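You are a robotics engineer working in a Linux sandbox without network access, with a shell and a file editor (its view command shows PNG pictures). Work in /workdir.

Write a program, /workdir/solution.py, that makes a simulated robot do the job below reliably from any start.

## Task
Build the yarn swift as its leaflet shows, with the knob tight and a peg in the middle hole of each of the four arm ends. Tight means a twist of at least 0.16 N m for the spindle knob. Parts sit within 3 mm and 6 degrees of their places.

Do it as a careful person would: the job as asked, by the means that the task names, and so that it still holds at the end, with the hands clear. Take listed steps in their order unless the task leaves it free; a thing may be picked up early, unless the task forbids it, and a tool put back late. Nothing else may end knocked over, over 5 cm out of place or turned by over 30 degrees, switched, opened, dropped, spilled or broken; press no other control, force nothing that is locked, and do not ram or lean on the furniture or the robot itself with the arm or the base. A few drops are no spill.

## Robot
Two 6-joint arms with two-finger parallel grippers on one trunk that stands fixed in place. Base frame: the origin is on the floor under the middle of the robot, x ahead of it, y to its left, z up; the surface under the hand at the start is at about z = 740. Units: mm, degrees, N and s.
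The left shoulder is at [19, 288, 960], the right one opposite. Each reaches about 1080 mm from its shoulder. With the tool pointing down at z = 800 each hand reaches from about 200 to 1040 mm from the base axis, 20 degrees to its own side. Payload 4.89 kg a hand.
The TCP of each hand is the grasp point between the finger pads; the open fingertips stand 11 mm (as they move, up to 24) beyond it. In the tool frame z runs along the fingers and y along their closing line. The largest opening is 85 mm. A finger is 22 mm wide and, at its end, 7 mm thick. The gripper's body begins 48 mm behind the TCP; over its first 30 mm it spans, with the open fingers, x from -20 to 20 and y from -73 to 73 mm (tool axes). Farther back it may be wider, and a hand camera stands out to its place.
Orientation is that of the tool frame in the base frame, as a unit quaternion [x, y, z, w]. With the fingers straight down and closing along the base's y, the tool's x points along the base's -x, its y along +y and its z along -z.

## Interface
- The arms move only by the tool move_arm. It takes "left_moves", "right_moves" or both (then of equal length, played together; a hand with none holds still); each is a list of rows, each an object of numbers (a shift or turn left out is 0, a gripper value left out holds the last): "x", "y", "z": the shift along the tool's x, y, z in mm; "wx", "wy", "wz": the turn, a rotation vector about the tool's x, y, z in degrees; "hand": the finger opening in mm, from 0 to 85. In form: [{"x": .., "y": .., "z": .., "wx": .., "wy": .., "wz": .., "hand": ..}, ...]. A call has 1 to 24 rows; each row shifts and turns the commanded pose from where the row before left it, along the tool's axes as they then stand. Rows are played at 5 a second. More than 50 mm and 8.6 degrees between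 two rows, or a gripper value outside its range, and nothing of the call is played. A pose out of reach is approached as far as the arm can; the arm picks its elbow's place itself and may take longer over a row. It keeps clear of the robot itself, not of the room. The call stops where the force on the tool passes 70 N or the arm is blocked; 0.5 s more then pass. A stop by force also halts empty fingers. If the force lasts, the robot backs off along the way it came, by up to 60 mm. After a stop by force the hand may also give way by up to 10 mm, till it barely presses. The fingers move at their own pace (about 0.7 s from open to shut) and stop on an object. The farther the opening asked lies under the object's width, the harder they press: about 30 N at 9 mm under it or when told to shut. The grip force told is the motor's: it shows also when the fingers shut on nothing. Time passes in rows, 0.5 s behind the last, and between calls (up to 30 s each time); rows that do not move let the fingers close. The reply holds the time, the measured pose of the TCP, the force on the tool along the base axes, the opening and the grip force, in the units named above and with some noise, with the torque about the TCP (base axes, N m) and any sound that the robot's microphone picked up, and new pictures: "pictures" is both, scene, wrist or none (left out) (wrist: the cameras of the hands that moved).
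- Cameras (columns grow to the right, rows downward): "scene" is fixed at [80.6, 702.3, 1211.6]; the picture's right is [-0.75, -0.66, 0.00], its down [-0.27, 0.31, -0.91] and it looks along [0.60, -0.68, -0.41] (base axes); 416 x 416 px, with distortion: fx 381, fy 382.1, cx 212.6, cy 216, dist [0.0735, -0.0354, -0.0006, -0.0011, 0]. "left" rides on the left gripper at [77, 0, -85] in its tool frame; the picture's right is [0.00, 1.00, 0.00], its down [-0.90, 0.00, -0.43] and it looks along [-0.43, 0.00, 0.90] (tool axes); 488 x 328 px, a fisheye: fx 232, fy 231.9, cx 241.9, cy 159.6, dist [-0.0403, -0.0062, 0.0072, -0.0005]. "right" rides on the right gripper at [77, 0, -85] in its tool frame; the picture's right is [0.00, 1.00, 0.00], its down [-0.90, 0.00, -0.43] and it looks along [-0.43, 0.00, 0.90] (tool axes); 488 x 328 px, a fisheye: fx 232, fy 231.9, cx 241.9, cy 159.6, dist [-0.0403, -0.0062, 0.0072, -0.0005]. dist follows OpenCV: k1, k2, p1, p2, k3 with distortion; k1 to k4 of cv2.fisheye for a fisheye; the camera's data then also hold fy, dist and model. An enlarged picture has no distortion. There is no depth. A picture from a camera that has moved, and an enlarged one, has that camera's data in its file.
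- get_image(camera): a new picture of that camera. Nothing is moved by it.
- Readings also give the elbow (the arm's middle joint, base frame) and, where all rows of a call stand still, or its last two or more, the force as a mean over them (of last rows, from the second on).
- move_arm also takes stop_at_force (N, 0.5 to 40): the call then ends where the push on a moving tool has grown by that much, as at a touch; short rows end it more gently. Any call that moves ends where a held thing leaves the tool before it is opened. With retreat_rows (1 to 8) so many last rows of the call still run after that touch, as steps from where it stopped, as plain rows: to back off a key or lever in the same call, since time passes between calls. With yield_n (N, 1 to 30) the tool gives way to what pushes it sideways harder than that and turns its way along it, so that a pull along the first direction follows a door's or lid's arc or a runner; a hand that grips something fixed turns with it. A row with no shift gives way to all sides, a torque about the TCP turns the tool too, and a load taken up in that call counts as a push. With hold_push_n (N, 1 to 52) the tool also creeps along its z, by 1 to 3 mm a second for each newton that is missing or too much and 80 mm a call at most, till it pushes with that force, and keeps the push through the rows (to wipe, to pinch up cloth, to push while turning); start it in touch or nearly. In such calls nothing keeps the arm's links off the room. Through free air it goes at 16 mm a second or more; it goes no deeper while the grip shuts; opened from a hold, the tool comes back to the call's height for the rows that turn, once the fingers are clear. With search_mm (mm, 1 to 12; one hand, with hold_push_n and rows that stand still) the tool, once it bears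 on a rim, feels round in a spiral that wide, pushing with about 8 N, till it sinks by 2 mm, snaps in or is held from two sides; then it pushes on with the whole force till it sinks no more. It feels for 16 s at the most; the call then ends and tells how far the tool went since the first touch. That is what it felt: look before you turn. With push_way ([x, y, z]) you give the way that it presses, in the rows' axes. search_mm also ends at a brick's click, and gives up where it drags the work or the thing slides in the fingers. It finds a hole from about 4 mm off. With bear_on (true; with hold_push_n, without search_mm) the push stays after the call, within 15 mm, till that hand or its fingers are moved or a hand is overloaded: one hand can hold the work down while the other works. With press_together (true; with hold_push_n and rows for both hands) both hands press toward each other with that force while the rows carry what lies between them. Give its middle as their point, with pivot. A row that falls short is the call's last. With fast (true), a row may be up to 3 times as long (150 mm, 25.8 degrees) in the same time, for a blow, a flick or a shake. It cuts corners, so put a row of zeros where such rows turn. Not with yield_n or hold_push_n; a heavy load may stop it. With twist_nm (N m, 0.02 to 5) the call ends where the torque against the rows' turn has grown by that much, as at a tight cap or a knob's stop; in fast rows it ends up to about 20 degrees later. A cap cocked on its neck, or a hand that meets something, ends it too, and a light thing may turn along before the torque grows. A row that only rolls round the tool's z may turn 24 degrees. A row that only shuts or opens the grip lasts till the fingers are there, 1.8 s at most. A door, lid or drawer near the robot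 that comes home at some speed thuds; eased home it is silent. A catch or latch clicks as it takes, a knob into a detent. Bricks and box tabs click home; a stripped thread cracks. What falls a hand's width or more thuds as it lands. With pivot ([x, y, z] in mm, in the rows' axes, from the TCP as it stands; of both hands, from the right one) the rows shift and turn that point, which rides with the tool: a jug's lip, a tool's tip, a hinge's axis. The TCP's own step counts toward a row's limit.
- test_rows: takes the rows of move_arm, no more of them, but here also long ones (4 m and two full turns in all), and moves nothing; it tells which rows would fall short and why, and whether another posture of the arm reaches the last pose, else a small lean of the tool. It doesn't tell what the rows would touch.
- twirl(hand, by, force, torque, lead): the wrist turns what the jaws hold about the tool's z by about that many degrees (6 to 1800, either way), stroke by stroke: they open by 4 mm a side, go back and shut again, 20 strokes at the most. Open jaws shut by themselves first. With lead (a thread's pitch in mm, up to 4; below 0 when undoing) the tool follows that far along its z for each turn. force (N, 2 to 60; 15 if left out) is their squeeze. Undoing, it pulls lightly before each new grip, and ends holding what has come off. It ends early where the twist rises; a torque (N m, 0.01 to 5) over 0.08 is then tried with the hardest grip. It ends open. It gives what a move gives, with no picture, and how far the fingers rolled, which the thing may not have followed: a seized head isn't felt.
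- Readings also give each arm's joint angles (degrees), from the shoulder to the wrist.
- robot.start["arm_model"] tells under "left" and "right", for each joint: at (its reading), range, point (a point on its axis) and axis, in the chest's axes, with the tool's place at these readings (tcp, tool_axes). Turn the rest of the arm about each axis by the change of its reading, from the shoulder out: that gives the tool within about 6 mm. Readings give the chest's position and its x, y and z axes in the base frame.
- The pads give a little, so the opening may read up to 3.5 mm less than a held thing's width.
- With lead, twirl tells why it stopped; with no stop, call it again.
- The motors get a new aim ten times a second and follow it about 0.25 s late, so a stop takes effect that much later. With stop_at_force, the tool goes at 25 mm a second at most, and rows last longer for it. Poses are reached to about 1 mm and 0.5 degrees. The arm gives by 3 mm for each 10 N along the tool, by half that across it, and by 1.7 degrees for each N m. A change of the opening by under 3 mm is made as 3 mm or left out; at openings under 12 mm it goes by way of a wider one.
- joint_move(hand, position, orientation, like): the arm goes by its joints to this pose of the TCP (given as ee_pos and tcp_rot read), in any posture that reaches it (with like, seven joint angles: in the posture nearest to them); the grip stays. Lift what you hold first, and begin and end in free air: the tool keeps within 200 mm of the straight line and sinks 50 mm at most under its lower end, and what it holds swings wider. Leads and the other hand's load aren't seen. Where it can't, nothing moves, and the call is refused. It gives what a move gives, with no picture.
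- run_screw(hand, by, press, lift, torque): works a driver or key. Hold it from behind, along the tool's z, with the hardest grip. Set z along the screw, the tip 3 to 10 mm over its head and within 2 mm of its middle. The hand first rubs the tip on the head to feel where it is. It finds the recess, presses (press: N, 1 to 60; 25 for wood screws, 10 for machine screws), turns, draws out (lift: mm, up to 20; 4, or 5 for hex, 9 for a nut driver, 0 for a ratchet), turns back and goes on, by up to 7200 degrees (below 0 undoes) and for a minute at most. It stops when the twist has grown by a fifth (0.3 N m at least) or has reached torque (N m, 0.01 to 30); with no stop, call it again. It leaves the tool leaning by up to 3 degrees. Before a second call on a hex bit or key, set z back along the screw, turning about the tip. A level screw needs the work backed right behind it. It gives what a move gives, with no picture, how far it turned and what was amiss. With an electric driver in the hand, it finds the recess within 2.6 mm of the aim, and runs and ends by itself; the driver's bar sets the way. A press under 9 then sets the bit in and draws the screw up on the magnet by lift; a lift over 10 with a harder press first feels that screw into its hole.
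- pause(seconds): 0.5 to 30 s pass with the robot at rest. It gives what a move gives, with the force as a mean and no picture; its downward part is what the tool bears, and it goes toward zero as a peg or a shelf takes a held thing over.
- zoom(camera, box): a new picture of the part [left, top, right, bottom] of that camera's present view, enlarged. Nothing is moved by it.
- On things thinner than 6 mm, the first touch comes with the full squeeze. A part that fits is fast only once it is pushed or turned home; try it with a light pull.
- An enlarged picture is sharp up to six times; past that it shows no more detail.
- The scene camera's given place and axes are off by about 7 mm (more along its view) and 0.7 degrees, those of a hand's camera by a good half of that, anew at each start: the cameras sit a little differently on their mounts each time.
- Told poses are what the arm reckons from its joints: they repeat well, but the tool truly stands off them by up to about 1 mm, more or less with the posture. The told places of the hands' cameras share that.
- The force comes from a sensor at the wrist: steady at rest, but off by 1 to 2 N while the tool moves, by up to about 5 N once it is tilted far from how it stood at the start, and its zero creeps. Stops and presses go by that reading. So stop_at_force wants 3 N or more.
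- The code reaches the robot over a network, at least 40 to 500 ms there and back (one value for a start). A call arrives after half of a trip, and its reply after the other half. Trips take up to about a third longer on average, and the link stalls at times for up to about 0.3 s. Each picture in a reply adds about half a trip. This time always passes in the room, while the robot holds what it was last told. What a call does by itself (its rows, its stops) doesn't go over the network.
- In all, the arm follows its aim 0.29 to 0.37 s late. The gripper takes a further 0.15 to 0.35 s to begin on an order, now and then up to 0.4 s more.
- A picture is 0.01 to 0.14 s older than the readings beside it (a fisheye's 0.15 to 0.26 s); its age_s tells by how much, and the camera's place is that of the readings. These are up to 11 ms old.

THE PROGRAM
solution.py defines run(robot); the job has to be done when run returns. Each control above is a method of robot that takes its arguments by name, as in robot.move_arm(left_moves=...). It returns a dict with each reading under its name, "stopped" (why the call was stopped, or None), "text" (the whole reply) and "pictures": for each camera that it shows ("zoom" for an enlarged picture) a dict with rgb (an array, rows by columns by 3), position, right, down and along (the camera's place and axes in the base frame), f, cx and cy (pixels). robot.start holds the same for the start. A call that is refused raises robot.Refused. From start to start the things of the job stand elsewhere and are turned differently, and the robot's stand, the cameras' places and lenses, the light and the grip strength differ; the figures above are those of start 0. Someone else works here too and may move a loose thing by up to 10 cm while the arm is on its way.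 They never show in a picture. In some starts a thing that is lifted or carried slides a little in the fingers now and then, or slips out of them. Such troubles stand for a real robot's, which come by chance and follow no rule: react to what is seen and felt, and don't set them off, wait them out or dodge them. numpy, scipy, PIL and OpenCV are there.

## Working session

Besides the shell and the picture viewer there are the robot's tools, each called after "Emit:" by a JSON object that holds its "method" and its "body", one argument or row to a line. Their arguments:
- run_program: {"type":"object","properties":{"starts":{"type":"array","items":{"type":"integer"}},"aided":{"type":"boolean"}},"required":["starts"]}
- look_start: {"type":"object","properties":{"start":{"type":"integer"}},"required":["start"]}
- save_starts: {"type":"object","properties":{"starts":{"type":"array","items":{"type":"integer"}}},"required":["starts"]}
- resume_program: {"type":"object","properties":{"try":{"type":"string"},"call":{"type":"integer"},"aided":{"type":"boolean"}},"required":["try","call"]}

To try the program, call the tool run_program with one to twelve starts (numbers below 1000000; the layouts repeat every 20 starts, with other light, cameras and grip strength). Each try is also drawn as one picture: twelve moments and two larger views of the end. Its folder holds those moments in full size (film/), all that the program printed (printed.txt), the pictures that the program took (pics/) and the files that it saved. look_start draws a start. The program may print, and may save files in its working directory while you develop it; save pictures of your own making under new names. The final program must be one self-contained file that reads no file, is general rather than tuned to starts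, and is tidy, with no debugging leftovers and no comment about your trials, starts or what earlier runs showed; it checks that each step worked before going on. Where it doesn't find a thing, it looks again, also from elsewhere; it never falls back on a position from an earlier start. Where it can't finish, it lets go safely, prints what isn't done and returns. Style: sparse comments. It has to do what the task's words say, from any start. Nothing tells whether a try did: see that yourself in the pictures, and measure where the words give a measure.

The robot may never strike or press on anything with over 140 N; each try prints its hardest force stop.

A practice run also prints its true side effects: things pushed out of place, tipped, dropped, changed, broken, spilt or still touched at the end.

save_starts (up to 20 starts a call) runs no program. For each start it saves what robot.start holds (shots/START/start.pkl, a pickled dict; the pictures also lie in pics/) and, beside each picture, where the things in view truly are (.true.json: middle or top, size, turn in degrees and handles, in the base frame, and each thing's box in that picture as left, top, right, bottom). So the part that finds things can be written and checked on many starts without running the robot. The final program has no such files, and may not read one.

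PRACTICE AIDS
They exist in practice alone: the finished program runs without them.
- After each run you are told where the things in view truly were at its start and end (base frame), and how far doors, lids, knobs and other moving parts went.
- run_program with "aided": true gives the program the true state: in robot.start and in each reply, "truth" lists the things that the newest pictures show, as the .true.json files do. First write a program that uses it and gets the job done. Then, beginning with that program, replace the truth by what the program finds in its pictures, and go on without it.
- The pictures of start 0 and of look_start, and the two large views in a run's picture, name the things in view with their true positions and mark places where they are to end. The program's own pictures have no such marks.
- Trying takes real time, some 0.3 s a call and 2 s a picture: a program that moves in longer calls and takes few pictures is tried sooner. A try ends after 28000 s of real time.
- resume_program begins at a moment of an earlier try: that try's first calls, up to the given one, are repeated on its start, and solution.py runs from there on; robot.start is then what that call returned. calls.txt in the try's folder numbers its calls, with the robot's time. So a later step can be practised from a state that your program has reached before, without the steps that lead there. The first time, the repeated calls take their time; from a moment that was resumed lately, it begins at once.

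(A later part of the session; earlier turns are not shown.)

```bash
cd /workdir && cat runs/025_start1/notes.txt | cut -c1-220
```

```text
   0 mat (array([758.,  10., 751.,   0.,   0.]), np.float32(0.4632833))
   5 spot stand right [ 806.96 -293.55  751.     -0.02    0.  ] 0.69 False 
   5 spot pale arm left [623.82 195.98 751.    89.54   0.  ] 0.98 False OFF [-1.2 -4.  -0. ] -0 tilt 0
  29 mount [ 1.97  2.63 -0.14  0.32  0.32  0.18  4.36 -0.15 -0.02] 18 0.13
  54 mount [-2.7  -2.18  7.51 -0.18 -0.17  0.53  4.28 -2.32 -0.2 ] 18 0.11
  61 spot stand right [ 806.28 -296.53  751.     -0.6     0.  ] 0.93 False 
  61 spot spindle foot left [849.76 211.64 751.    94.12   0.  ] 0.64 0.17 OFF [-37.2 338.6  -0. ] 5 tilt 0
  61 spot spindle foot right [ 886.51 -128.14  751.     89.07    0.  ] 0.78 0.89 OFF [-0.5 -1.1 -0. ] 0 tilt 0
  61 spot cross foot left [849.79 211.73 751.    94.12   0.  ] 1.00 0.17 OFF [-1.2 -0.3 -0. ] 0 tilt 0
  61 spot collar left [730.82 283.76 751.     0.     0.  ] 1.00 False OFF [-1.2 -0.2 -0. ] 0 tilt 0
  61 spot pale arm left [624.06 200.51 751.    89.54   0.  ] 0.99 False OFF [-0.9  0.5 -0. ] -0 tilt 0
  61 spot dark arm right [ 683.28 -185.65  751.     89.19    0.  ] 0.89 False OFF [ 0.3 -0.7 -0. ] -1 tilt 0
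  61 spot knob right [ 747.81 -137.23  751.     -0.      0.  ] 0.96 False OFF [-0.2 -0.2  0. ] 0 tilt 0
  61 stand peg [-0.09  0.02  0.    0.    0.  ] 0.67
  61 stand peg [-0.22  0.1  -0.    0.    0.  ] 0.93
  61 stand peg [-0.15  0.04 -0.    0.    0.  ] 0.87
  61 stand peg [-0.17 -0.03 -0.    0.    0.  ] 0.84
  61 site [  5. 120.   0. 125.   0.] 30.68
  61 -- pick spindle foot call 48
  73 see spindle foot [-1.34  0.34 -0.   -0.06  0.  ] 0.78 OFF [-0.1  0.2 -0. ] 0 tilt 0
  77 see spindle foot [ 0.13  0.34 -0.    0.2   0.  ] 0.80 OFF [ 0.2  0.1 -0. ] 0 tilt 0
  81 gripped spindle foot right 8.00 [-0.3  0.9 -0.7]
  86 load spindle foot [ 0.68  0.16 -0.41 -0.19  0.28] 0.80 OFF [ 1.1  0.2 -1. ] -0 tilt 0
  90 put spindle foot [ 0.07  0.34 -0.3   0.06  0.34] [ 1.5  0.2 -0.7]
  93 see spindle foot [-0.31 -0.47 -0.    0.04  0.  ] 0.81 OFF [ 0.7  0.1 -0. ] 0 tilt 0
  93 -- pick cross foot call 68
 102 see cross foot [-0.35 -0.47 -0.    0.02  0.  ] 1.00 OFF [-0.7 -0.6 -0. ] 0 tilt 0
 106 see cross foot [-0.17  0.08 -0.   -0.04  0.  ] 0.98 OFF [-0.8 -0.8 -0. ] 0 tilt 0
 110 gripped cross foot left 40.00 [-0.6  0.5  0.2]
 111 -- stack  call 79
 115 see spindle foot [-0.59 -1.36 -0.11  0.15  0.  ] 0.73 OFF [-0.7 -0.2 -0.1] 0 tilt 0
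 115 load cross foot [ 0.03  0.5  -1.29  0.12  0.14] 0.92 OFF [-0.7 -0.2 -0.7] 0 tilt 0
 117 arrive [ 0.15 -0.9  -1.41] [-0.11 -0.14 -0.03]
 118 -- lower  call 86
 122 lower cross foot 53.70 [-0.2  0.5 -1.8] True
 135 felt 1.90 [ 0.  -0.1 -0.8]
 136 lower cross foot -0.93 [0.5 0.4 1.3] True
 140 see cross foot [-0.51  0.4  -1.11 -0.12  0.  ] 1.00 OFF [-1.4 -0.2 -1.1] 0 tilt 0
 140 -- pick collar call 93
 143 see collar [-0.13 -0.47  0.   -0.    0.  ] 0.98 OFF [-1.3  0.3 -0. ] 0 tilt 0
 147 see collar [ 0.16  0.44  0.   -0.    0.  ] 0.92 OFF [-1.2  0.7 -0. ] 0 tilt 0
 151 gripped collar left 31.50 [ 0.2 -0.1  0.4]
 152 -- stack  call 101
 155 see feet [-0.41  0.03 -0.15 -0.    0.  ] 0.85 OFF [-0.9  0.2 -0.1] 0 tilt 0
 155 load collar [ 0.24 -0.48 -0.35 -0.    0.73] 0.90 OFF [-1.   0.5 -0.6] 0 tilt 0
 157 arrive [-0.58  0.12  0.05] [-0.06  0.12 -0.11]
 158 -- lower  call 107
 161 lower collar 46.05 [ 0.1  0.  -0.3] True
 176    TEXT stopped in row 2 (left hand): it sank and bears again, or is held from two sides; the commanded pose is now the measured one
 176 felt -0.35 [-2.3 -1.1  1. ]
 177 lower collar -0.35 [-0.8  0.1  0.8] True
 180 see collar [-0.2   0.14  0.14 -0.    0.  ] 0.95 OFF [-1.1  0.3  0.1] 0 tilt 0
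 180 -- pick pale arm call 113
 184 see pale arm [-0.49  0.07 -0.   -0.05  0.  ] 0.90 OFF [-0.9  1.  -0. ] -1 tilt 0
 187 see pale arm [ 0.05 -0.   -0.   -0.01  0.  ] 0.96 OFF [-0.9  0.9 -0. ] -1 tilt 0
 192 gripped pale arm left 30.00 [0.1 0.2 0.1]
 193 -- stack  call 122
 195 see feet [-0.56 -0.32 -0.11 -0.18  0.  ] 0.78 OFF [-1.5  0.4 -0.1] 0 tilt 0
 195 load pale arm [ 0.11 -0.07 -0.94  0.12  0.46] 0.87 OFF [-1.  -0.1 -1.6] 0 tilt 0
 198 arrive [ 0.51  0.53 -0.26] [ 0.1   0.33 -0.07]
 199 -- lower  call 129
 202 lower pale arm 15.25 [ 0.3  0.  -1.4] True
 222 felt -1.32 [-2.  -0.8  1.9]
 223 lower pale arm -1.36 [-0.4 -0.3  0.7] True
 227 see pale arm [ 0.01 -0.87 -1.19 -0.5   0.  ] 0.72 OFF [-0.2  0.9 -1.2] -0 tilt 0
 227 -- pick dark arm call 136
 230 see dark arm [-1.69 -0.84 -0.    0.33  0.  ] 0.90 OFF [-0.5  1.  -0. ] -0 tilt 0
 233 see dark arm [ 0.73 -0.05 -0.   -0.07  0.  ] 0.90 OFF [-0.6  0.3 -0. ] -1 tilt 0
 238 gripped dark arm left 30.00 [-0.5  0.8  0.1]
 239 -- stack  call 145
 246 see pale arm [ 0.36 -2.23 -0.65  0.04  0.07] 0.89 OFF [-1.1 -0.1 -0.7] 0 tilt 0
 246 see feet [ 0.   -0.02 -0.09  0.14  0.  ] 0.55 OFF [-1.2 -0.1 -0.1] 0 tilt 0
 246 load dark arm [ 0.09  1.34 -2.1  -0.4   0.47] 0.67 OFF [-0.3  0.4 -1.9] -0 tilt 0
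 249 arrive [-0.68 -0.07 -0.2 ] [ 0.1  -0.03 -0.09]
 250 -- lower  call 153
 254 lower dark arm 7.08 [0.9 0.5 0.3] True
 260    TEXT stopped in row 2 (left hand): it sank and bears again, or is held from two sides; the commanded pose is now the measured one
 260 felt -1.85 [0.1 0.1 1. ]
 261 lower dark arm -1.95 [-0.2  0.3  2.8] False
 264 see dark arm [ 0.55 -0.32 -1.62  0.89  0.  ] 0.97 OFF [-0.5 -0.1 -1.6] 0 tilt 0
 264 -- pick knob call 160
 267 see knob [-1.85  0.63  0.   -0.    0.  ] 0.88 OFF [-1.5  1.2  0. ] 0 tilt 0
 270 see knob [-0.49 -0.33 -0.   -0.    0.  ] 0.92 OFF [-2.1  1.2 -0. ] 0 tilt 0
 275 gripped knob left 30.80 [0.2 0.8 0.2]
 276 -- stack  call 167
 279 see arms [-0.24 -0.01 -0.17  0.77  0.11] 0.78 OFF [-1.4 -0.3 -0.2] -0 tilt 0
 279 see feet [-0.18 -0.03 -0.55  0.06  0.  ] 0.64 OFF [-1.5 -0.2 -0.5] 0 tilt 0
 279 load knob [-0.34 -0.61 -0.35  0.    1.05] 0.85 OFF [-2.3  0.2 -0.7] 0 tilt 0
 281 arrive [ 0.26 -0.38  0.06] [-0.1  -0.21  0.02]
 282 -- lower  call 173
 284 lower knob 5.06 [-0.1  0.4 -0.3] True
 299    TEXT stopped in row 2 (left hand): it sank and bears again, or is held from two sides; the commanded pose is now the measured one
 299 felt -0.55 [-0.2  0.4  0.6]
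 300 lower knob -0.55 [-0.1  0.2  0.7] True
 303 see knob [ 0.35  1.05  7.85 -0.    0.  ] 0.85 OFF [-3.  -0.2  1.8] 0 tilt 0
 303 -- tighten  call 179
 305 see arms [ 2.08 -1.22 -0.5  -1.4   0.46] 0.85 OFF [-1.   0.1 -0.5] -1 tilt 0
 305 see feet [-0.11 -0.04 -0.21 -1.28  0.  ] 0.58 OFF [-1.2 -0.9 -0.2] -0 tilt 0
 315 gripped knob left 32.00 [0.3 2.1 1. ]
 338 stroke 0.01 [-0.2  0.2  0. ] 31.50
 346 gripped knob left 31.50 [-0.1  1.2  0.4]
 368 stroke 0.02 [0.3 1.1 3.5] 31.50
 368 turning site [-30.  40.   0.] 30.00 719.18
 381 gripped knob left 31.50 [0.4 3.4 2.2]
 404 stroke 0.04 [ 4.  -1.2  1.7] 31.20
 413 gripped knob left 31.50 [ 0.  -0.2  1.1]
 435 stroke 0.04 [-0.3  0.2  0.6] 31.50
 443 gripped knob left 32.00 [-0.3  0.4  0.9]
 466 stroke 0.02 [-0.6  0.7  2.7] 32.00
 474 gripped knob left 31.50 [0.  0.5 0.8]
 496 stroke 0.04 [-0.5  0.5  3.2] 31.50
 505 gripped knob left 31.20 [0.1 0.4 0.5]
 519   twist 0.14 [-0.8  0.2  0.9]
 520   twist 0.19 [-0.3  0.3  0.2]
 521   twist 0.25 [-0.1  0.1  0.1]
 521 stroke 0.25 [-0.1  0.1  0.1] 31.20
 524 see arms [-0.76  0.95 -0.85 -0.14  0.22] 0.94 OFF [-1.2  0.3 -0.9] 0 tilt 0
 524 see feet [-0.04 -0.   -0.13 -0.55  0.  ] 0.75 OFF [-1.2  0.4 -0.1] 1 tilt 0
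 524 see knob [ 0.34  0.19 -1.59 -0.    0.  ] 0.92 OFF [-0.9  0.2 -1.6] 0 tilt 0
 524 -- set_pegs  call 343
 524 -- pick peg call 343
 530 see peg [ 0.25 -0.01 -0.   -0.    0.  ] 0.79 OFF [ 0.8 -0.   0.5] 0 tilt 0
 534 see peg [-0.06 -0.28  0.   -0.    0.  ] 0.84 OFF [ 0.9 -0.3  0.5] 0 tilt 0
 538 gripped peg right 15.50 [0.  0.4 0.1]
 539 -- set_peg  call 351
 542 see dark arm [-1.1   1.98  0.   -0.12  0.01] 0.81 OFF [ 0.8 -0.7 -0. ] 0 tilt 0
 542 see dark arm [ 0.01  0.02  0.   -0.    0.  ] 0.80 OFF [ 0.8 -0.7  0. ] 0 tilt 0
 542 load peg [-0.08  0.54  0.05  0.01  0.21] 0.85 OFF [ 0.7 -0.7  0.3] 0 tilt 0
 545 arrive [-1.31  0.74  1.75] [ 0.3   0.2  -0.11]
 550 peg touch [  0.31  -0.08 -15.05] [-0.4 -0.1  0.8] True
 556 peg push [ -0.95  -0.2  -29.44] [-2.6 -1.8  9.6] False
 559 peg level [ 0.   0.4 -1.1]
 562 see dark arm [-1.03  0.4   0.   -0.47  2.84] 0.55 OFF [ 1.6 -0.6 -0. ] -0 tilt 2
 562 see peg [ 0.09 -0.02  4.27  0.    0.37] 0.97 OFF [0.1 0.3 0.5] 0 tilt 2
 562 TROUBLE a peg is not home
 562 -- recover  call 366
 567 spot arms left [729.61  49.68 799.    33.42   0.  ] 0.64 False OFF [-0.4  0.7 -0. ] -1 tilt 2
 567 feet [726.71  47.88 751.    33.07   0.  ] 0.60 OFF [-3.3 -1.1  0. ] -90 tilt 0
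 567 stand peg [1.53 2.39 0.   0.   0.  ] 0.14
 567 stand peg [-0.13 -0.19 -0.    0.    0.  ] 0.91
 567 stand peg [-0.14 -0.33 -0.    0.    0.  ] 0.87
 567 stand peg [-0.12 -0.4  -0.    0.    0.  ] 0.88
 573 stand peg [ 1.37 -1.05  0.    0.    0.  ] 0.00
 573 stand peg [ 0.07  0.02 -0.    0.    0.  ] 0.91
 573 stand peg [ 0.12 -0.06  0.    0.    0.  ] 0.91
 573 stand peg [ 0.08 -0.22  0.    0.    0.  ] 0.89
 578 stand peg [ 0.25 -0.35  0.    0.    0.  ] 0.86
 578 stand peg [1.1  2.57 0.   0.   0.  ] 0.20
 578 stand peg [ 0.   -0.41  0.   -0.    0.  ] 0.97
 578 stand peg [ 0.19 -0.48 -0.   -0.    0.  ] 0.91
 584 stand peg [ 1.93 -1.45  0.   -0.    0.  ] 0.11
 584 stand peg [-0.44 -0.22 -0.    0.    0.  ] 0.91
 584 stand peg [-0.35 -0.26  0.    0.    0.  ] 0.82
 584 stand peg [-0.41 -0.3   0.    0.    0.  ] 0.94
 584 TROUBLE not found: peg
 584 -- recover  call 388
 589 spot arms left [729.83  49.51 799.    33.45   0.  ] 0.66 False OFF [-0.2  0.5 -0. ] -1 tilt 2
 589 feet [726.85  47.62 751.    33.09   0.  ] 0.60 OFF [-3.2 -1.4 -0. ] -90 tilt 0
 589 stand peg [1.7  2.51 0.   0.   0.  ] 0.12
 589 stand peg [-0.15 -0.13 -0.    0.    0.  ] 0.89
 589 stand peg [-0.09 -0.12 -0.    0.    0.  ] 0.91
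 589 stand peg [-0.12 -0.25 -0.    0.    0.  ] 0.90
 595 stand peg [ 1.72 -1.56  0.    0.    0.  ] 0.02
 595 stand peg [-0.49  0.24 -0.    0.    0.  ] 0.87
 595 stand peg [-0.44  0.2  -0.    0.    0.  ] 0.89
 595 stand peg [-0.5   0.06  0.    0.    0.  ] 0.87
 600 stand peg [ 0.23 -0.28  0.    0.    0.  ] 0.86
 600 stand peg [1.5  1.65 0.   0.   0.  ] 0.11
 600 stand peg [ 0.05 -0.3   0.   -0.    0.  ] 0.97
 600 stand peg [ 0.26 -0.35 -0.   -0.    0.  ] 0.89
 606 stand peg [ 1.72 -1.31  0.   -0.    0.  ] 0.14
 606 stand peg [-0.46 -0.13 -0.    0.    0.  ] 0.91
 606 stand peg [-0.38 -0.11 -0.    0.    0.  ] 0.79
 606 stand peg [-0.55 -0.12 -0.    0.    0.  ] 0.96
 606 TROUBLE not found: peg
 606 -- recover  call 410
 612 spot arms left [728.75  49.48 799.    34.13   0.  ] 0.67 False OFF [-1.3  0.5 -0. ] 0 tilt 2
 612 feet [729.65  49.61 751.    33.21   0.  ] 0.61 OFF [-0.3  0.6  0. ] -90 tilt 0
 612 stand peg [2.79 2.24 0.   0.   0.  ] 0.16
 612 stand peg [-0.25 -0.25 -0.    0.    0.  ] 0.82
 612 stand peg [-0.21 -0.46 -0.    0.    0.  ] 0.82
 612 stand peg [-0.19 -0.47 -0.    0.    0.  ] 0.83
 617 stand peg [ 1.96 -1.22  0.    0.    0.  ] 0.05
 617 stand peg [-0.28  0.11 -0.    0.    0.  ] 0.93
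 617 stand peg [-0.29  0.03 -0.    0.    0.  ] 0.89
 617 stand peg [-0.3  -0.11 -0.    0.    0.  ] 0.89
 622 stand peg [ 0.22 -0.22  0.    0.    0.  ] 0.86
 622 stand peg [0.78 2.95 0.   0.   0.  ] 0.25
 622 stand peg [ 0.12 -0.28  0.   -0.    0.  ] 0.90
 622 stand peg [ 0.3  -0.28  0.   -0.    0.  ] 0.87
 628 stand peg [ 1.73 -1.15  0.    0.    0.  ] 0.09
 628 stand peg [-0.4   0.08 -0.    0.    0.  ] 0.94
 628 stand peg [-0.24  0.05 -0.    0.    0.  ] 0.79
 628 stand peg [-0.39  0.03 -0.    0.    0.  ] 0.94
 628 TROUBLE not found: peg
 628 -- recover  call 432
 634 spot arms left [728.77  49.07 799.    34.11   0.  ] 0.68 False OFF [-1.2  0.1 -0. ] 0 tilt 2
 634 feet [727.04  47.75 751.    32.9    0.  ] 0.58 OFF [-3.  -1.3  0. ] 90 tilt 0
 634 stand peg [1.66 2.24 0.   0.   0.  ] 0.07
 634 stand peg [-0.43 -0.   -0.    0.    0.  ] 0.91
 634 stand peg [-0.37 -0.1  -0.    0.    0.  ] 0.87
 634 stand peg [-0.39 -0.15 -0.    0.    0.  ] 0.88
 639 stand peg [ 1.29 -1.4   0.    0.    0.  ] 0.02
 639 stand peg [-0.29  0.13 -0.    0.    0.  ] 0.89
 639 stand peg [-0.26  0.11 -0.    0.    0.  ] 0.84
 639 stand peg [-0.3  -0.06 -0.    0.    0.  ] 0.89
 644 stand peg [ 0.27 -0.43 -0.    0.    0.  ] 0.93
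 644 stand peg [1.3  2.38 0.   0.   0.  ] 0.18
 644 stand peg [ 0.11 -0.47  0.   -0.    0.  ] 0.97
 644 stand peg [ 0.26 -0.56  0.   -0.    0.  ] 0.89
 650 stand peg [ 1.55 -0.54  0.    0.    0.  ] 0.07
 650 stand peg [-0.27 -0.07 -0.    0.    0.  ] 0.91
 650 stand peg [-0.22 -0.21 -0.    0.    0.  ] 0.79
 650 stand peg [-0.29 -0.21 -0.    0.    0.  ] 0.94
 650 TROUBLE not found: peg
 650 -- recover  call 454
 656 spot arms left [729.67  49.61 799.    33.43   0.  ] 0.66 False OFF [-0.3  0.6 -0. ] -1 tilt 2
 656 feet [729.61  49.5  751.    33.19   0.  ] 0.65 OFF [-0.4  0.5  0. ] -90 tilt 0
 656 stand peg [ 1.54  2.36 -0.    0.    0.  ] 0.12
 656 stand peg [-0.34 -0.16 -0.    0.    0.  ] 0.89
 656 stand peg [-0.33 -0.37 -0.   -0.    0.  ] 0.87
 656 stand peg [-0.24 -0.39 -0.    0.    0.  ] 0.95
 661 stand peg [ 1.39 -1.12  0.    0.    0.  ] 0.00
 661 stand peg [-0.35  0.25 -0.    0.    0.  ] 0.87
 661 stand peg [-0.24  0.25 -0.    0.    0.  ] 0.93
 661 stand peg [-0.33  0.1  -0.    0.    0.  ] 0.89
 666 stand peg [ 0.53 -0.24  0.    0.    0.  ] 0.86
 666 stand peg [0.54 3.   0.   0.   0.  ] 0.16
 666 stand peg [ 0.37 -0.26  0.   -0.    0.  ] 0.90
 666 stand peg [ 0.51 -0.3   0.   -0.    0.  ] 0.91
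 673 stand peg [ 1.72 -0.47  0.    0.    0.  ] 0.14
 673 stand peg [-0.46 -0.13 -0.    0.    0.  ] 0.94
 673 stand peg [-0.37 -0.17 -0.    0.    0.  ] 0.77
 673 stand peg [-0.55 -0.13 -0.    0.    0.  ] 0.96
 673 TROUBLE not found: peg
```

View /workdir/start0/pics/000_scene.png

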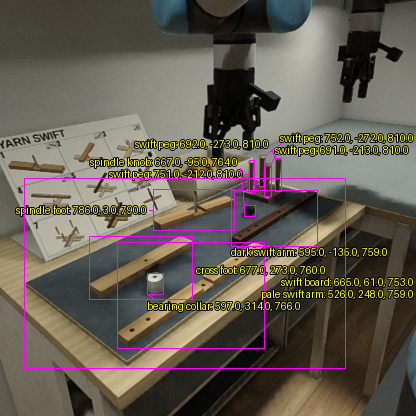

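```bash
cd /workdir && cat dev/devhead.py dev/devtail.py; cat dev/plansim.py; ls runs/025_start1 runs/025_start1/film; tail -20 runs/025_start1/printed.txt
```

```text
import pickle, time, sys
np.set_printoptions(precision=2, suppress=True, linewidth=200)
DEV = dict(clock=0, truth=None, t0=time.time(), log=[])
NAMES = {'spindle foot':'spindle foot','cross foot':'cross foot','bearing collar':'collar','pale swift arm':'pale arm','dark swift arm':'dark arm','spindle knob':'knob','swift peg':'peg'}
def say(T): return np.r_[T[:3,3], yaw_of(T), lean_of(T)]
def note(*a):
    line = '%4.0f ' % DEV['clock'] + ' '.join('%.2f' % x if isinstance(x, (float, np.floating)) else str(x) for x in a)
    DEV['log'].append(line)
    if DEV.get('loud'): print(line)
def off(thing):
    kind = {'feet': 'spindle foot', 'arms': 'dark arm'}.get(thing.kind, thing.kind)
    ts = [t for t in DEV['truth'] or () if NAMES.get(t['name']) == kind]
    if not ts: return ''
    mid = apply(thing.pose, [0, 0, SHAPES[kind].high[2] / 2])
    t = min(ts, key=lambda t: norm(mid - t['centre']))
    return 'OFF %s %.0f tilt %s' % (np.round(mid - t['centre'], 1), 0 if kind in ROUND else wrap(yaw_of(thing.pose) - t['yaw'], 180), t['tilt'])


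_fit, _run = fit, run
FITS, PICS, SNAPS = [], [], []
def pack(t): return (t.kind, t.pose, None if t.kind != 'hand' else [k for k in range(87) if gripper(k) is t.shape][0])
def fit(thing, views, spread, others=(), axes=None):
    out = _fit(thing, views, spread, others, axes)
    FITS.append(dict(clock=DEV['clock'], thing=pack(thing), spread=spread, others=[pack(t) for t in others], axes=axes, out=out[0].pose, share=out[1],
                     views=[(v.picture['n'], v.pose, [pack(t) for t in v.blinds]) for v in views], truth=DEV['truth']))
    return out
class Tap:
    def __init__(s, robot): s.r, s.Refused = robot, robot.Refused; s.start = s.see(robot.start); DEV['calls'] = 0
    def see(s, r):
        DEV['calls'] = DEV.get('calls', 0) + 1
        DEV['clock'] = r.get('clock') or DEV['clock']
        if r.get('truth'): DEV['truth'] = r['truth']
        for p in (r.get('pictures') or {}).values():
            p['n'] = len(PICS); PICS.append({**p, 'clock': DEV['clock'], 'rgb': cv2.imencode('.jpg', p['rgb'], [1, 97])[1]})
        for l in r['text'].split('\n'):
            if any(w in l for w in ('thud', 'crack', 'click', 'short', 'limit', 'felt', 'search', 'sank')): note('   TEXT', l[:200])
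        return r
    def __getattr__(s, name): return lambda **k: s.see(getattr(s.r, name)(**k))
def snap(name):
    old = getattr(Job, name)
    def new(self, *a):
        SNAPS.append(dict(name=name, call=DEV['calls'], clock=DEV['clock'], args=[x.side if isinstance(x, Hand) else None if isinstance(x, Way) else x for x in a],
                          job={**{k: copy(getattr(self, k)) for k in ('mat', 'base', 'built', 'filled', 'spin', 'calibrated', 'tight')}, 'loose': [pack(t) for t in self.loose]},
                          hands=[(h.mount, h.held and pack(h.held), h.aim, h.camera) for h in self.hands]))
        note('--', name, a[0].thing.kind if a and isinstance(a[0], Way) else '', 'call', DEV['calls'])
        return old(self, *a)
    new.__name__ = name
    setattr(Job, name, new)
for name in ('pick', 'stack', 'lower', 'tighten', 'set_pegs', 'set_peg', 'turn_arms', 'recover'): snap(name)
def restore(robot, s):
    start = robot.pause(seconds=.5)
    start['pictures'] = {side: robot.get_image(camera=side)['pictures'][side] for side in ('left', 'right')}
    robot.start = start
    job = Job(robot); job.__dict__.update(s['job']); job.loose = [Thing(k, T) for k, T, _ in job.loose]
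    for h, (mount, held, aim, camera) in zip(job.hands, s['hands']): h.mount, h.held, h.aim, h.camera = mount, held and Thing(*held[:2]), aim, camera
    args = [job.hands[a == 'right'] if isinstance(a, str) else a for a in s['args']]
    return job, args
def onward(job):
    left = job.work([job.build] + [job.tighten] * (not job.tight) + [job.set_pegs]); print('left', [s.__name__ for s in left])
RESUME = None
def run(robot):
    import traceback
    try:
        RESUME(*restore(Tap(robot), STATE)) if RESUME else _run(Tap(robot))
    except Exception:
        DEV['log'].append(traceback.format_exc()); print(traceback.format_exc()[-600:])
    finally:
        print('clock %.0f real %.0f' % (DEV['clock'], time.time() - DEV['t0']))
        open('notes.txt', 'w').write('\n'.join(DEV['log']) + '\n')
        pickle.dump(dict(fits=FITS, pics=PICS), open('log.pkl', 'wb')); pickle.dump(SNAPS, open('snaps.pkl', 'wb'))
exec(open('/workdir/dev/lib.py').read())
class Fake:
    def __init__(s, st): s.start = st
def layouts():
    import re
    txt = open('/workdir/layouts.txt').read().split('\n')
    for s in range(20):
        items = re.findall(r'\| ([a-z ]+) (-?\d+),(-?\d+) y(-?\d+)', txt[2*s+1])
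        yield s, [(n, float(x), float(y), float(a)) for n, x, y, a in items]
def bench(s, items):
    b = Job(Fake(pickle.load(open(f'/workdir/shots/{s}/start.pkl','rb'))))
    pegs = []
    for n, x, y, a in items:
        k = {'bearing collar':'collar','spindle knob':'knob'}.get(n, n)
        if k == 'board': b.mat = level(x, y, 751, wrap(a+90))
        elif k == 'peg': pegs.append((x, y)); b.loose.append(Thing('peg', shift(x, y, 753)))
        elif k in SEATS: b.loose.append(Thing(k, level(x, y, 751, a)))
    b.loose.append(Thing('stand', level(*np.mean(pegs, 0), 751, yaw_of(b.mat))))
    for h in b.hands:
        def move(*goals, h=h, opening=None, **k):
            h.pose = h.aim = goals[-1]; h.width = opening or h.width; return True
        h.move = move; h.grip = lambda w, h=h: setattr(h, 'width', w)
        h.move(b.mat @ level(-40, 210*h.sign, 300) @ DOWN)
    return b
def carry(b, w, lift):
    h, k = w.hand, w.thing.kind
    b.give_way_to(h); b.travel(h, shift(z=HOVER) @ w.thing.pose @ w.grip, WIDTHS[k] + 14)
    h.move(shift(z=20) @ w.thing.pose @ w.grip); h.width = WIDTHS[k]; h.held = Thing(k, inv(w.grip)); b.take_off(w.thing)
    b.travel(h, shift(z=lift) @ w.goal @ w.grip); h.held = None; h.move(shift(z=70) @ w.goal @ w.grip, opening=WIDTHS[k] + 14)
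def simulate(b):
    DEV['loud'] = False; DEV['log'].clear()
    t0 = time.time(); b.base = b.choose_site(); out = ['site %s %.1fs' % (say(inv(b.mat) @ b.base)[[0,1,3]].round(), time.time()-t0)]
    while len(b.built) < 6:
        w = b.next_move(); k = w.thing.kind
        if w is None: raise Trouble('no way')
        out.append('%s:%s' % (k[:4], w.hand.side[0]))
        if norm((w.goal-b.base)[:2,3]) > 1:
            carry(b, w, 20); b.loose.append(Thing(k, w.goal)); out[-1] = 'PARK ' + out[-1]
        else:
            carry(b, w, TIP - SEATS[k][2,3] + 14 if b.built else 20); b.built.append(k)
    b.base = shift(*(b.turning_site(w.hand) - b.base[:3,3])) @ b.base
    t0 = time.time()
    while len(b.filled) < 4:
        ways = b.peg_ways(b.spin)
        if ways:
            e = min(ways, key=lambda e: ways[e].cost); carry(b, ways[e], 30); b.filled.append(e); out.append('p%d' % e)
        else:
            b.spin = max((0, 180, 90, -90), key=lambda spin: len(b.peg_ways(spin)) - spin % 180 / 200 - abs(wrap(spin - b.spin)) / 900); out.append('spin%d' % b.spin)
            if len(out) > 30: raise Trouble('loop')
    return ' '.join(out) + ' %.1fs ' % (time.time() - t0) + ' '.join(l[5:24] for l in DEV['log'] if 'travel' in l)
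if __name__ == '__main__':
    for s, items in layouts():
        try: print(s, simulate(bench(s, items)))
        except Trouble as e: print(s, '!!', e)
runs/025_start1:
calls.txt
film
film.png
log.pkl
notes.txt
pics
printed.txt
snaps.pkl
solution.py

runs/025_start1/film:
00_0s.png
01_25s.png
02_61s.png
03_87s.png
04_115s.png
05_151s.png
06_222s.png
07_276s.png
08_350s.png
09_437s.png
10_567s.png
11_678s.png
Mishap: a peg is not home
Mishap: not found: peg
Mishap: not found: peg
Mishap: not found: peg
Mishap: not found: peg
Mishap: not found: peg
Not done: set_pegs
clock 678 real 1151
```

```bash
cd /workdir && cat runs/025_start8/notes.txt | cut -c1-220 | sed -n '1,400p' | grep -v "stand peg" | sed -n '14,140p'
```

```text
  56 -- pick spindle foot call 46
  67 see spindle foot [-1.58 -0.63 -0.   -0.19  0.  ] 0.84 OFF [-0.2  0.3  0. ] -0 tilt 0
  70 see spindle foot [ 0.22  0.05 -0.   -0.04  0.  ] 0.78 OFF [-0.   0.2 -0. ] -0 tilt 0
  74 gripped spindle foot left 8.00 [0.3 1.1 0.2]
  77 load spindle foot [ 0.2   0.19 -0.8   0.    0.45] 0.88 OFF [-0.6  0.4 -1.3] -0 tilt 0
  81 put spindle foot [ 0.15 -0.38 -0.9  -0.12  0.1 ] [ 0.1  0.2 -0.8]
  84 see spindle foot [ 0.26 -0.23 -0.   -0.05  0.  ] 0.76 OFF [-0.2  0.1 -0. ] -0 tilt 0
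  84 -- pick cross foot call 66
  86 see cross foot [-0.36  0.27  0.   -0.02  0.  ] 0.98 OFF [ 0.5 -0.1 -0. ] 0 tilt 0
  90 see cross foot [ 0.01  0.2  -0.   -0.06  0.  ] 0.95 OFF [ 0.7  0.  -0. ] 0 tilt 0
  94 gripped cross foot left 40.00 [0.3 0.3 0.1]
  94 -- stack  call 75
  99 see spindle foot [ 0.29 -0.06 -0.13 -0.    0.  ] 0.71 OFF [-0.  -0.2 -0.1] -0 tilt 0
  99 load cross foot [-0.05 -0.55 -0.91  0.15  0.23] 1.00 OFF [ 0.2  0.5 -0.5] -0 tilt 0
 101 arrive [ 0.79 -0.21  0.74] [0.03 0.2  0.22]
 102 -- lower  call 82
 105 lower cross foot 54.88 [-0.1  0.7 -0.8] True
 114 felt 10.56 [-0.2  0.7 -1.4]
 116 lower cross foot 6.80 [ 0.1  0.5 -1.4] True
 118 felt 3.00 [-0.8  0.2 -1.4]
 119 lower cross foot -0.90 [-0.4  0.1 -0.3] True
 122 see cross foot [-0.31 -1.03  0.47  0.77  0.  ] 0.94 OFF [-0.5 -0.1  0.5] -0 tilt 0
 122 -- pick collar call 91
 125 see collar [-0.27 -0.05 -0.    0.    0.  ] 0.98 OFF [ 0.2 -0.2 -0. ] 0 tilt 0
 128 see collar [-0.01  0.26 -0.    0.    0.  ] 0.92 OFF [ 0.2  0.  -0. ] 0 tilt 0
 132 gripped collar left 31.20 [ 0.   0.5 -0.3]
 133 -- stack  call 98
 135 see feet [ 1.11  0.3  -0.13  1.05  0.  ] 0.81 OFF [-0.   0.3 -0.1] 1 tilt 0
 135 load collar [ 0.1   0.76 -0.78 -0.01  0.37] 0.77 OFF [ 0.4  0.2 -0.1] 0 tilt 0
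 137 arrive [ 0.64 -0.06  0.33] [-0.02 -0.1   0.14]
 138 -- lower  call 104
 146 lower collar -0.67 [-0.5  0.4 -0.2] True
 149 see collar [-0.38 -0.26  1.02  0.    0.  ] 1.00 OFF [-0.5  0.1  1. ] 0 tilt 0
 149 -- pick pale arm call 109
 152 see pale arm [-0.75 -0.05 -0.   -0.04  0.  ] 0.93 OFF [-0.2  0.8 -0. ] 0 tilt 0
 155 see pale arm [ 0.32  0.32 -0.   -0.04  0.  ] 0.89 OFF [ 0.2  0.5 -0. ] 0 tilt 0
 159 gripped pale arm left 30.00 [-0.2  0.5  0.1]
 160 -- stack  call 118
 163 see feet [ 0.1  -0.2  -0.06 -0.09  0.  ] 0.85 OFF [-0.1  0.1 -0.1] 1 tilt 0
 163 load pale arm [ 0.13  0.07 -0.62  0.13  0.56] 0.90 OFF [-0.2  0.8 -1.1] 0 tilt 0
 165 arrive [ 0.21  0.17 -0.07] [ 0.21 -0.24 -0.23]
 166 -- lower  call 125
 170 lower pale arm -0.43 [-0.8  1.3  0.3] True
 173 see pale arm [-0.28 -0.27 -0.07  0.15  0.  ] 0.94 OFF [-0.5  0.  -0.1] -0 tilt 0
 173 -- pick dark arm call 130
 176 see dark arm [-0.6  -0.27 -0.    0.07  0.  ] 0.95 OFF [-0.3 -0.3 -0. ] 0 tilt 0
 180 see dark arm [ 0.24  0.43 -0.   -0.05  0.  ] 0.87 OFF [ 0.1 -0.5 -0. ] 0 tilt 0
 184 gripped dark arm left 30.00 [-1.1  0.2  0.4]
 185 -- stack  call 139
 193 see pale arm [ 0.59 -0.19 -0.52  0.65  0.11] 0.87 OFF [ 0.2 -0.5 -0.5] 0 tilt 0
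 193 see feet [-0.   -0.04 -0.11  0.02  0.  ] 0.55 OFF [ 0.2 -0.5 -0.1] 1 tilt 0
 193 load dark arm [ 0.47 -1.51  0.1   0.55  1.93] 0.88 OFF [-0.1  1.1 -0.1] 0 tilt 0
 195 arrive [-0.79  0.88 -0.21] [0.28 0.12 0.12]
 196 -- lower  call 147
 199 lower dark arm 8.33 [-1.1  1.6  0.5] True
 203    TEXT stopped in row 2 (left hand): it sank and bears again, or is held from two sides; the commanded pose is now the measured one
 203 felt 0.53 [-0.4  0.4  0.6]
 204 lower dark arm 0.53 [0.  0.5 0.1] True
 207 see dark arm [ 0.4  -0.13 -0.98 -0.72  0.  ] 0.94 OFF [ 0.5  0.7 -1. ] -0 tilt 0
 207 -- pick knob call 154
 210 see knob [-1.01  0.84 -0.    0.    0.  ] 0.96 OFF [-0.3  0.4 -0. ] 0 tilt 0
 213 see knob [ 0.09 -0.45  0.    0.    0.  ] 0.96 OFF [-0.4 -0.1  0. ] 0 tilt 0
 217 gripped knob left 32.10 [-0.8  0.9  0.6]
 218 -- stack  call 161
 222 see arms [-0.29 -0.33  0.17 -0.66  0.41] 0.83 OFF [0.2 0.  0.2] -0 tilt 0
 222 see feet [-0.16  0.17 -0.09 -0.3   0.  ] 0.62 OFF [ 0.2 -0.7 -0.1] 1 tilt 0
 222 load knob [-0.1  -0.64 -0.97 -0.    0.31] 0.73 OFF [ 0.4 -0.1 -1.1] 0 tilt 0
 223 arrive [ 0.34 -0.49  0.53] [ 0.22 -0.19 -0.06]
 224 -- lower  call 167
 226 lower knob -1.26 [-0.2  0.5  0.6] True
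 229 see knob [0.37 0.29 4.3  0.   0.  ] 0.92 OFF [ 0.6 -0.4 -1.7] 0 tilt 0
 229 -- tighten  call 171
 231 see arms [ 0.07 -0.22 -0.15  0.01  0.28] 0.86 OFF [ 0.5  0.2 -0.2] -0 tilt 0
 231 see feet [-0.09  0.02 -0.21  0.08  0.  ] 0.60 OFF [ 0.4 -0.7 -0.2] 1 tilt 0
 240 gripped knob left 31.60 [-0.9  0.5 -0.3]
 260 stroke 0.03 [-0.5  0.8  2.7] 31.60
 268 gripped knob left 32.10 [-0.7  0.9  0. ]
 288 stroke 0.04 [-0.6  0.2 -0.6] 32.10
 288 turning site [-30. -40.   0.] 30.00 728.67
 304 gripped knob left 31.60 [0.6 3.8 1.1]
 324 stroke 0.06 [ 2.9 -0.3  0.2] 31.20
 332 gripped knob left 31.60 [-0.8 -0.7 -0.6]
 352 stroke 0.04 [-0.9  0.3  2.4] 31.60
 360 gripped knob left 32.10 [-1.  -0.2  0.3]
 380 stroke 0.02 [-0.7  0.2  2.5] 32.10
 387 gripped knob left 31.60 [-1.1 -0.2  0.4]
 407 stroke 0.02 [-1.   0.2 -0.3] 31.60
 415 gripped knob left 31.20 [-0.6  0.3 -0.6]
 427   twist 0.10 [-0.8 -0.3  0.9]
 428   twist 0.11 [-1.7 -0.6  0.3]
 429   twist 0.19 [-3.  -1.   1.3]
 430   twist 0.23 [-1.5 -0.5 -0.1]
 430 stroke 0.23 [-1.5 -0.5 -0.1] 31.20
 433 see arms [ 0.22  0.51 -0.64 -6.42  0.15] 0.95 OFF [-0.3  0.1 -0.6] 0 tilt 0
 433 see feet [-0.05  0.03 -0.15 -5.74  0.  ] 0.73 OFF [-0.3  0.2 -0.2] -0 tilt 0
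 433 see knob [ 0.25  0.05 -1.46 -0.    0.  ] 0.96 OFF [-0.1  0.  -1.5] 0 tilt 0
 433 -- set_pegs  call 336
 433 -- pick peg call 336
 441 see peg [ 0.47  1.61  0.   -0.    0.  ] 0.79 OFF [0.4 0.6 0.5] 0 tilt 0
 444 see peg [-0.11 -0.43  0.   -0.    0.  ] 0.91 OFF [0.7 0.2 0.5] 0 tilt 0
 448 gripped peg right 14.80 [ 0.5 -0.1  0.5]
 449 -- set_peg  call 345
 452 see dark arm [-0.26 -0.51  0.    0.39  0.21] 0.84 OFF [-0.4  0.7 -0. ] 1 tilt 0
 452 see dark arm [-0.21  0.01  0.   -0.01  0.  ] 0.85 OFF [-0.3  0.8  0. ] 1 tilt 0
 452 load peg [-0.21  0.22 -0.05 -0.    0.19] 0.86 OFF [-0.3  0.5 -0.4] 0 tilt 0
 453 arrive [-0.55 -0.02 -0.45] [0.06 0.27 0.11]
 458 peg touch [  0.45   0.99 -15.85] [0.  0.  1.3] True
 463 peg push [ -1.4    0.52 -27.69] [-0.4 -0.5  4.7] True
 466 peg level [-0.2 -0.5 -0.3]
 469 see dark arm [-0.71  0.93 -0.   -0.5   3.63] 0.49 OFF [ 0.5  0.3 -0. ] 0 tilt 2
 469 TROUBLE the dark arm is not where it should be
 469 -- recover  call 359
 473 spot arms right [727.8   64.05 799.    40.66   0.  ] 0.68 False OFF [-0.2 -1.   0. ] 1 tilt 2
 473 feet [728.51  63.94 751.    40.99   0.  ] 0.58 OFF [ 0.5 -1.1  0. ] 90 tilt 0
 489 TROUBLE not found: peg
 489 -- recover  call 381
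 493 spot arms right [728.01  63.92 799.    40.69   0.  ] 0.69 False OFF [ 0.  -1.1  0. ] 1 tilt 2
 493 feet [728.74  64.03 751.    41.08   0.  ] 0.56 OFF [ 0.7 -1.   0. ] -90 tilt 0
 509 TROUBLE not found: peg
 509 -- recover  call 403
 513 spot arms right [728.07  63.82 799.    40.65   0.  ] 0.67 False OFF [ 0.1 -1.2  0. ] 1 tilt 2
 513 feet [728.6   63.81 751.    40.98   0.  ] 0.56 OFF [ 0.6 -1.2 -0. ] 90 tilt 0
 529 TROUBLE not found: peg
 529 -- recover  call 425
 533 spot arms right [727.95  64.13 799.    40.7    0.  ] 0.65 False OFF [-0.  -0.9  0. ] 1 tilt 2
 533 feet [728.48  64.18 751.    41.08   0.  ] 0.59 OFF [ 0.5 -0.8  0. ] -90 tilt 0
 548 TROUBLE not found: peg
```

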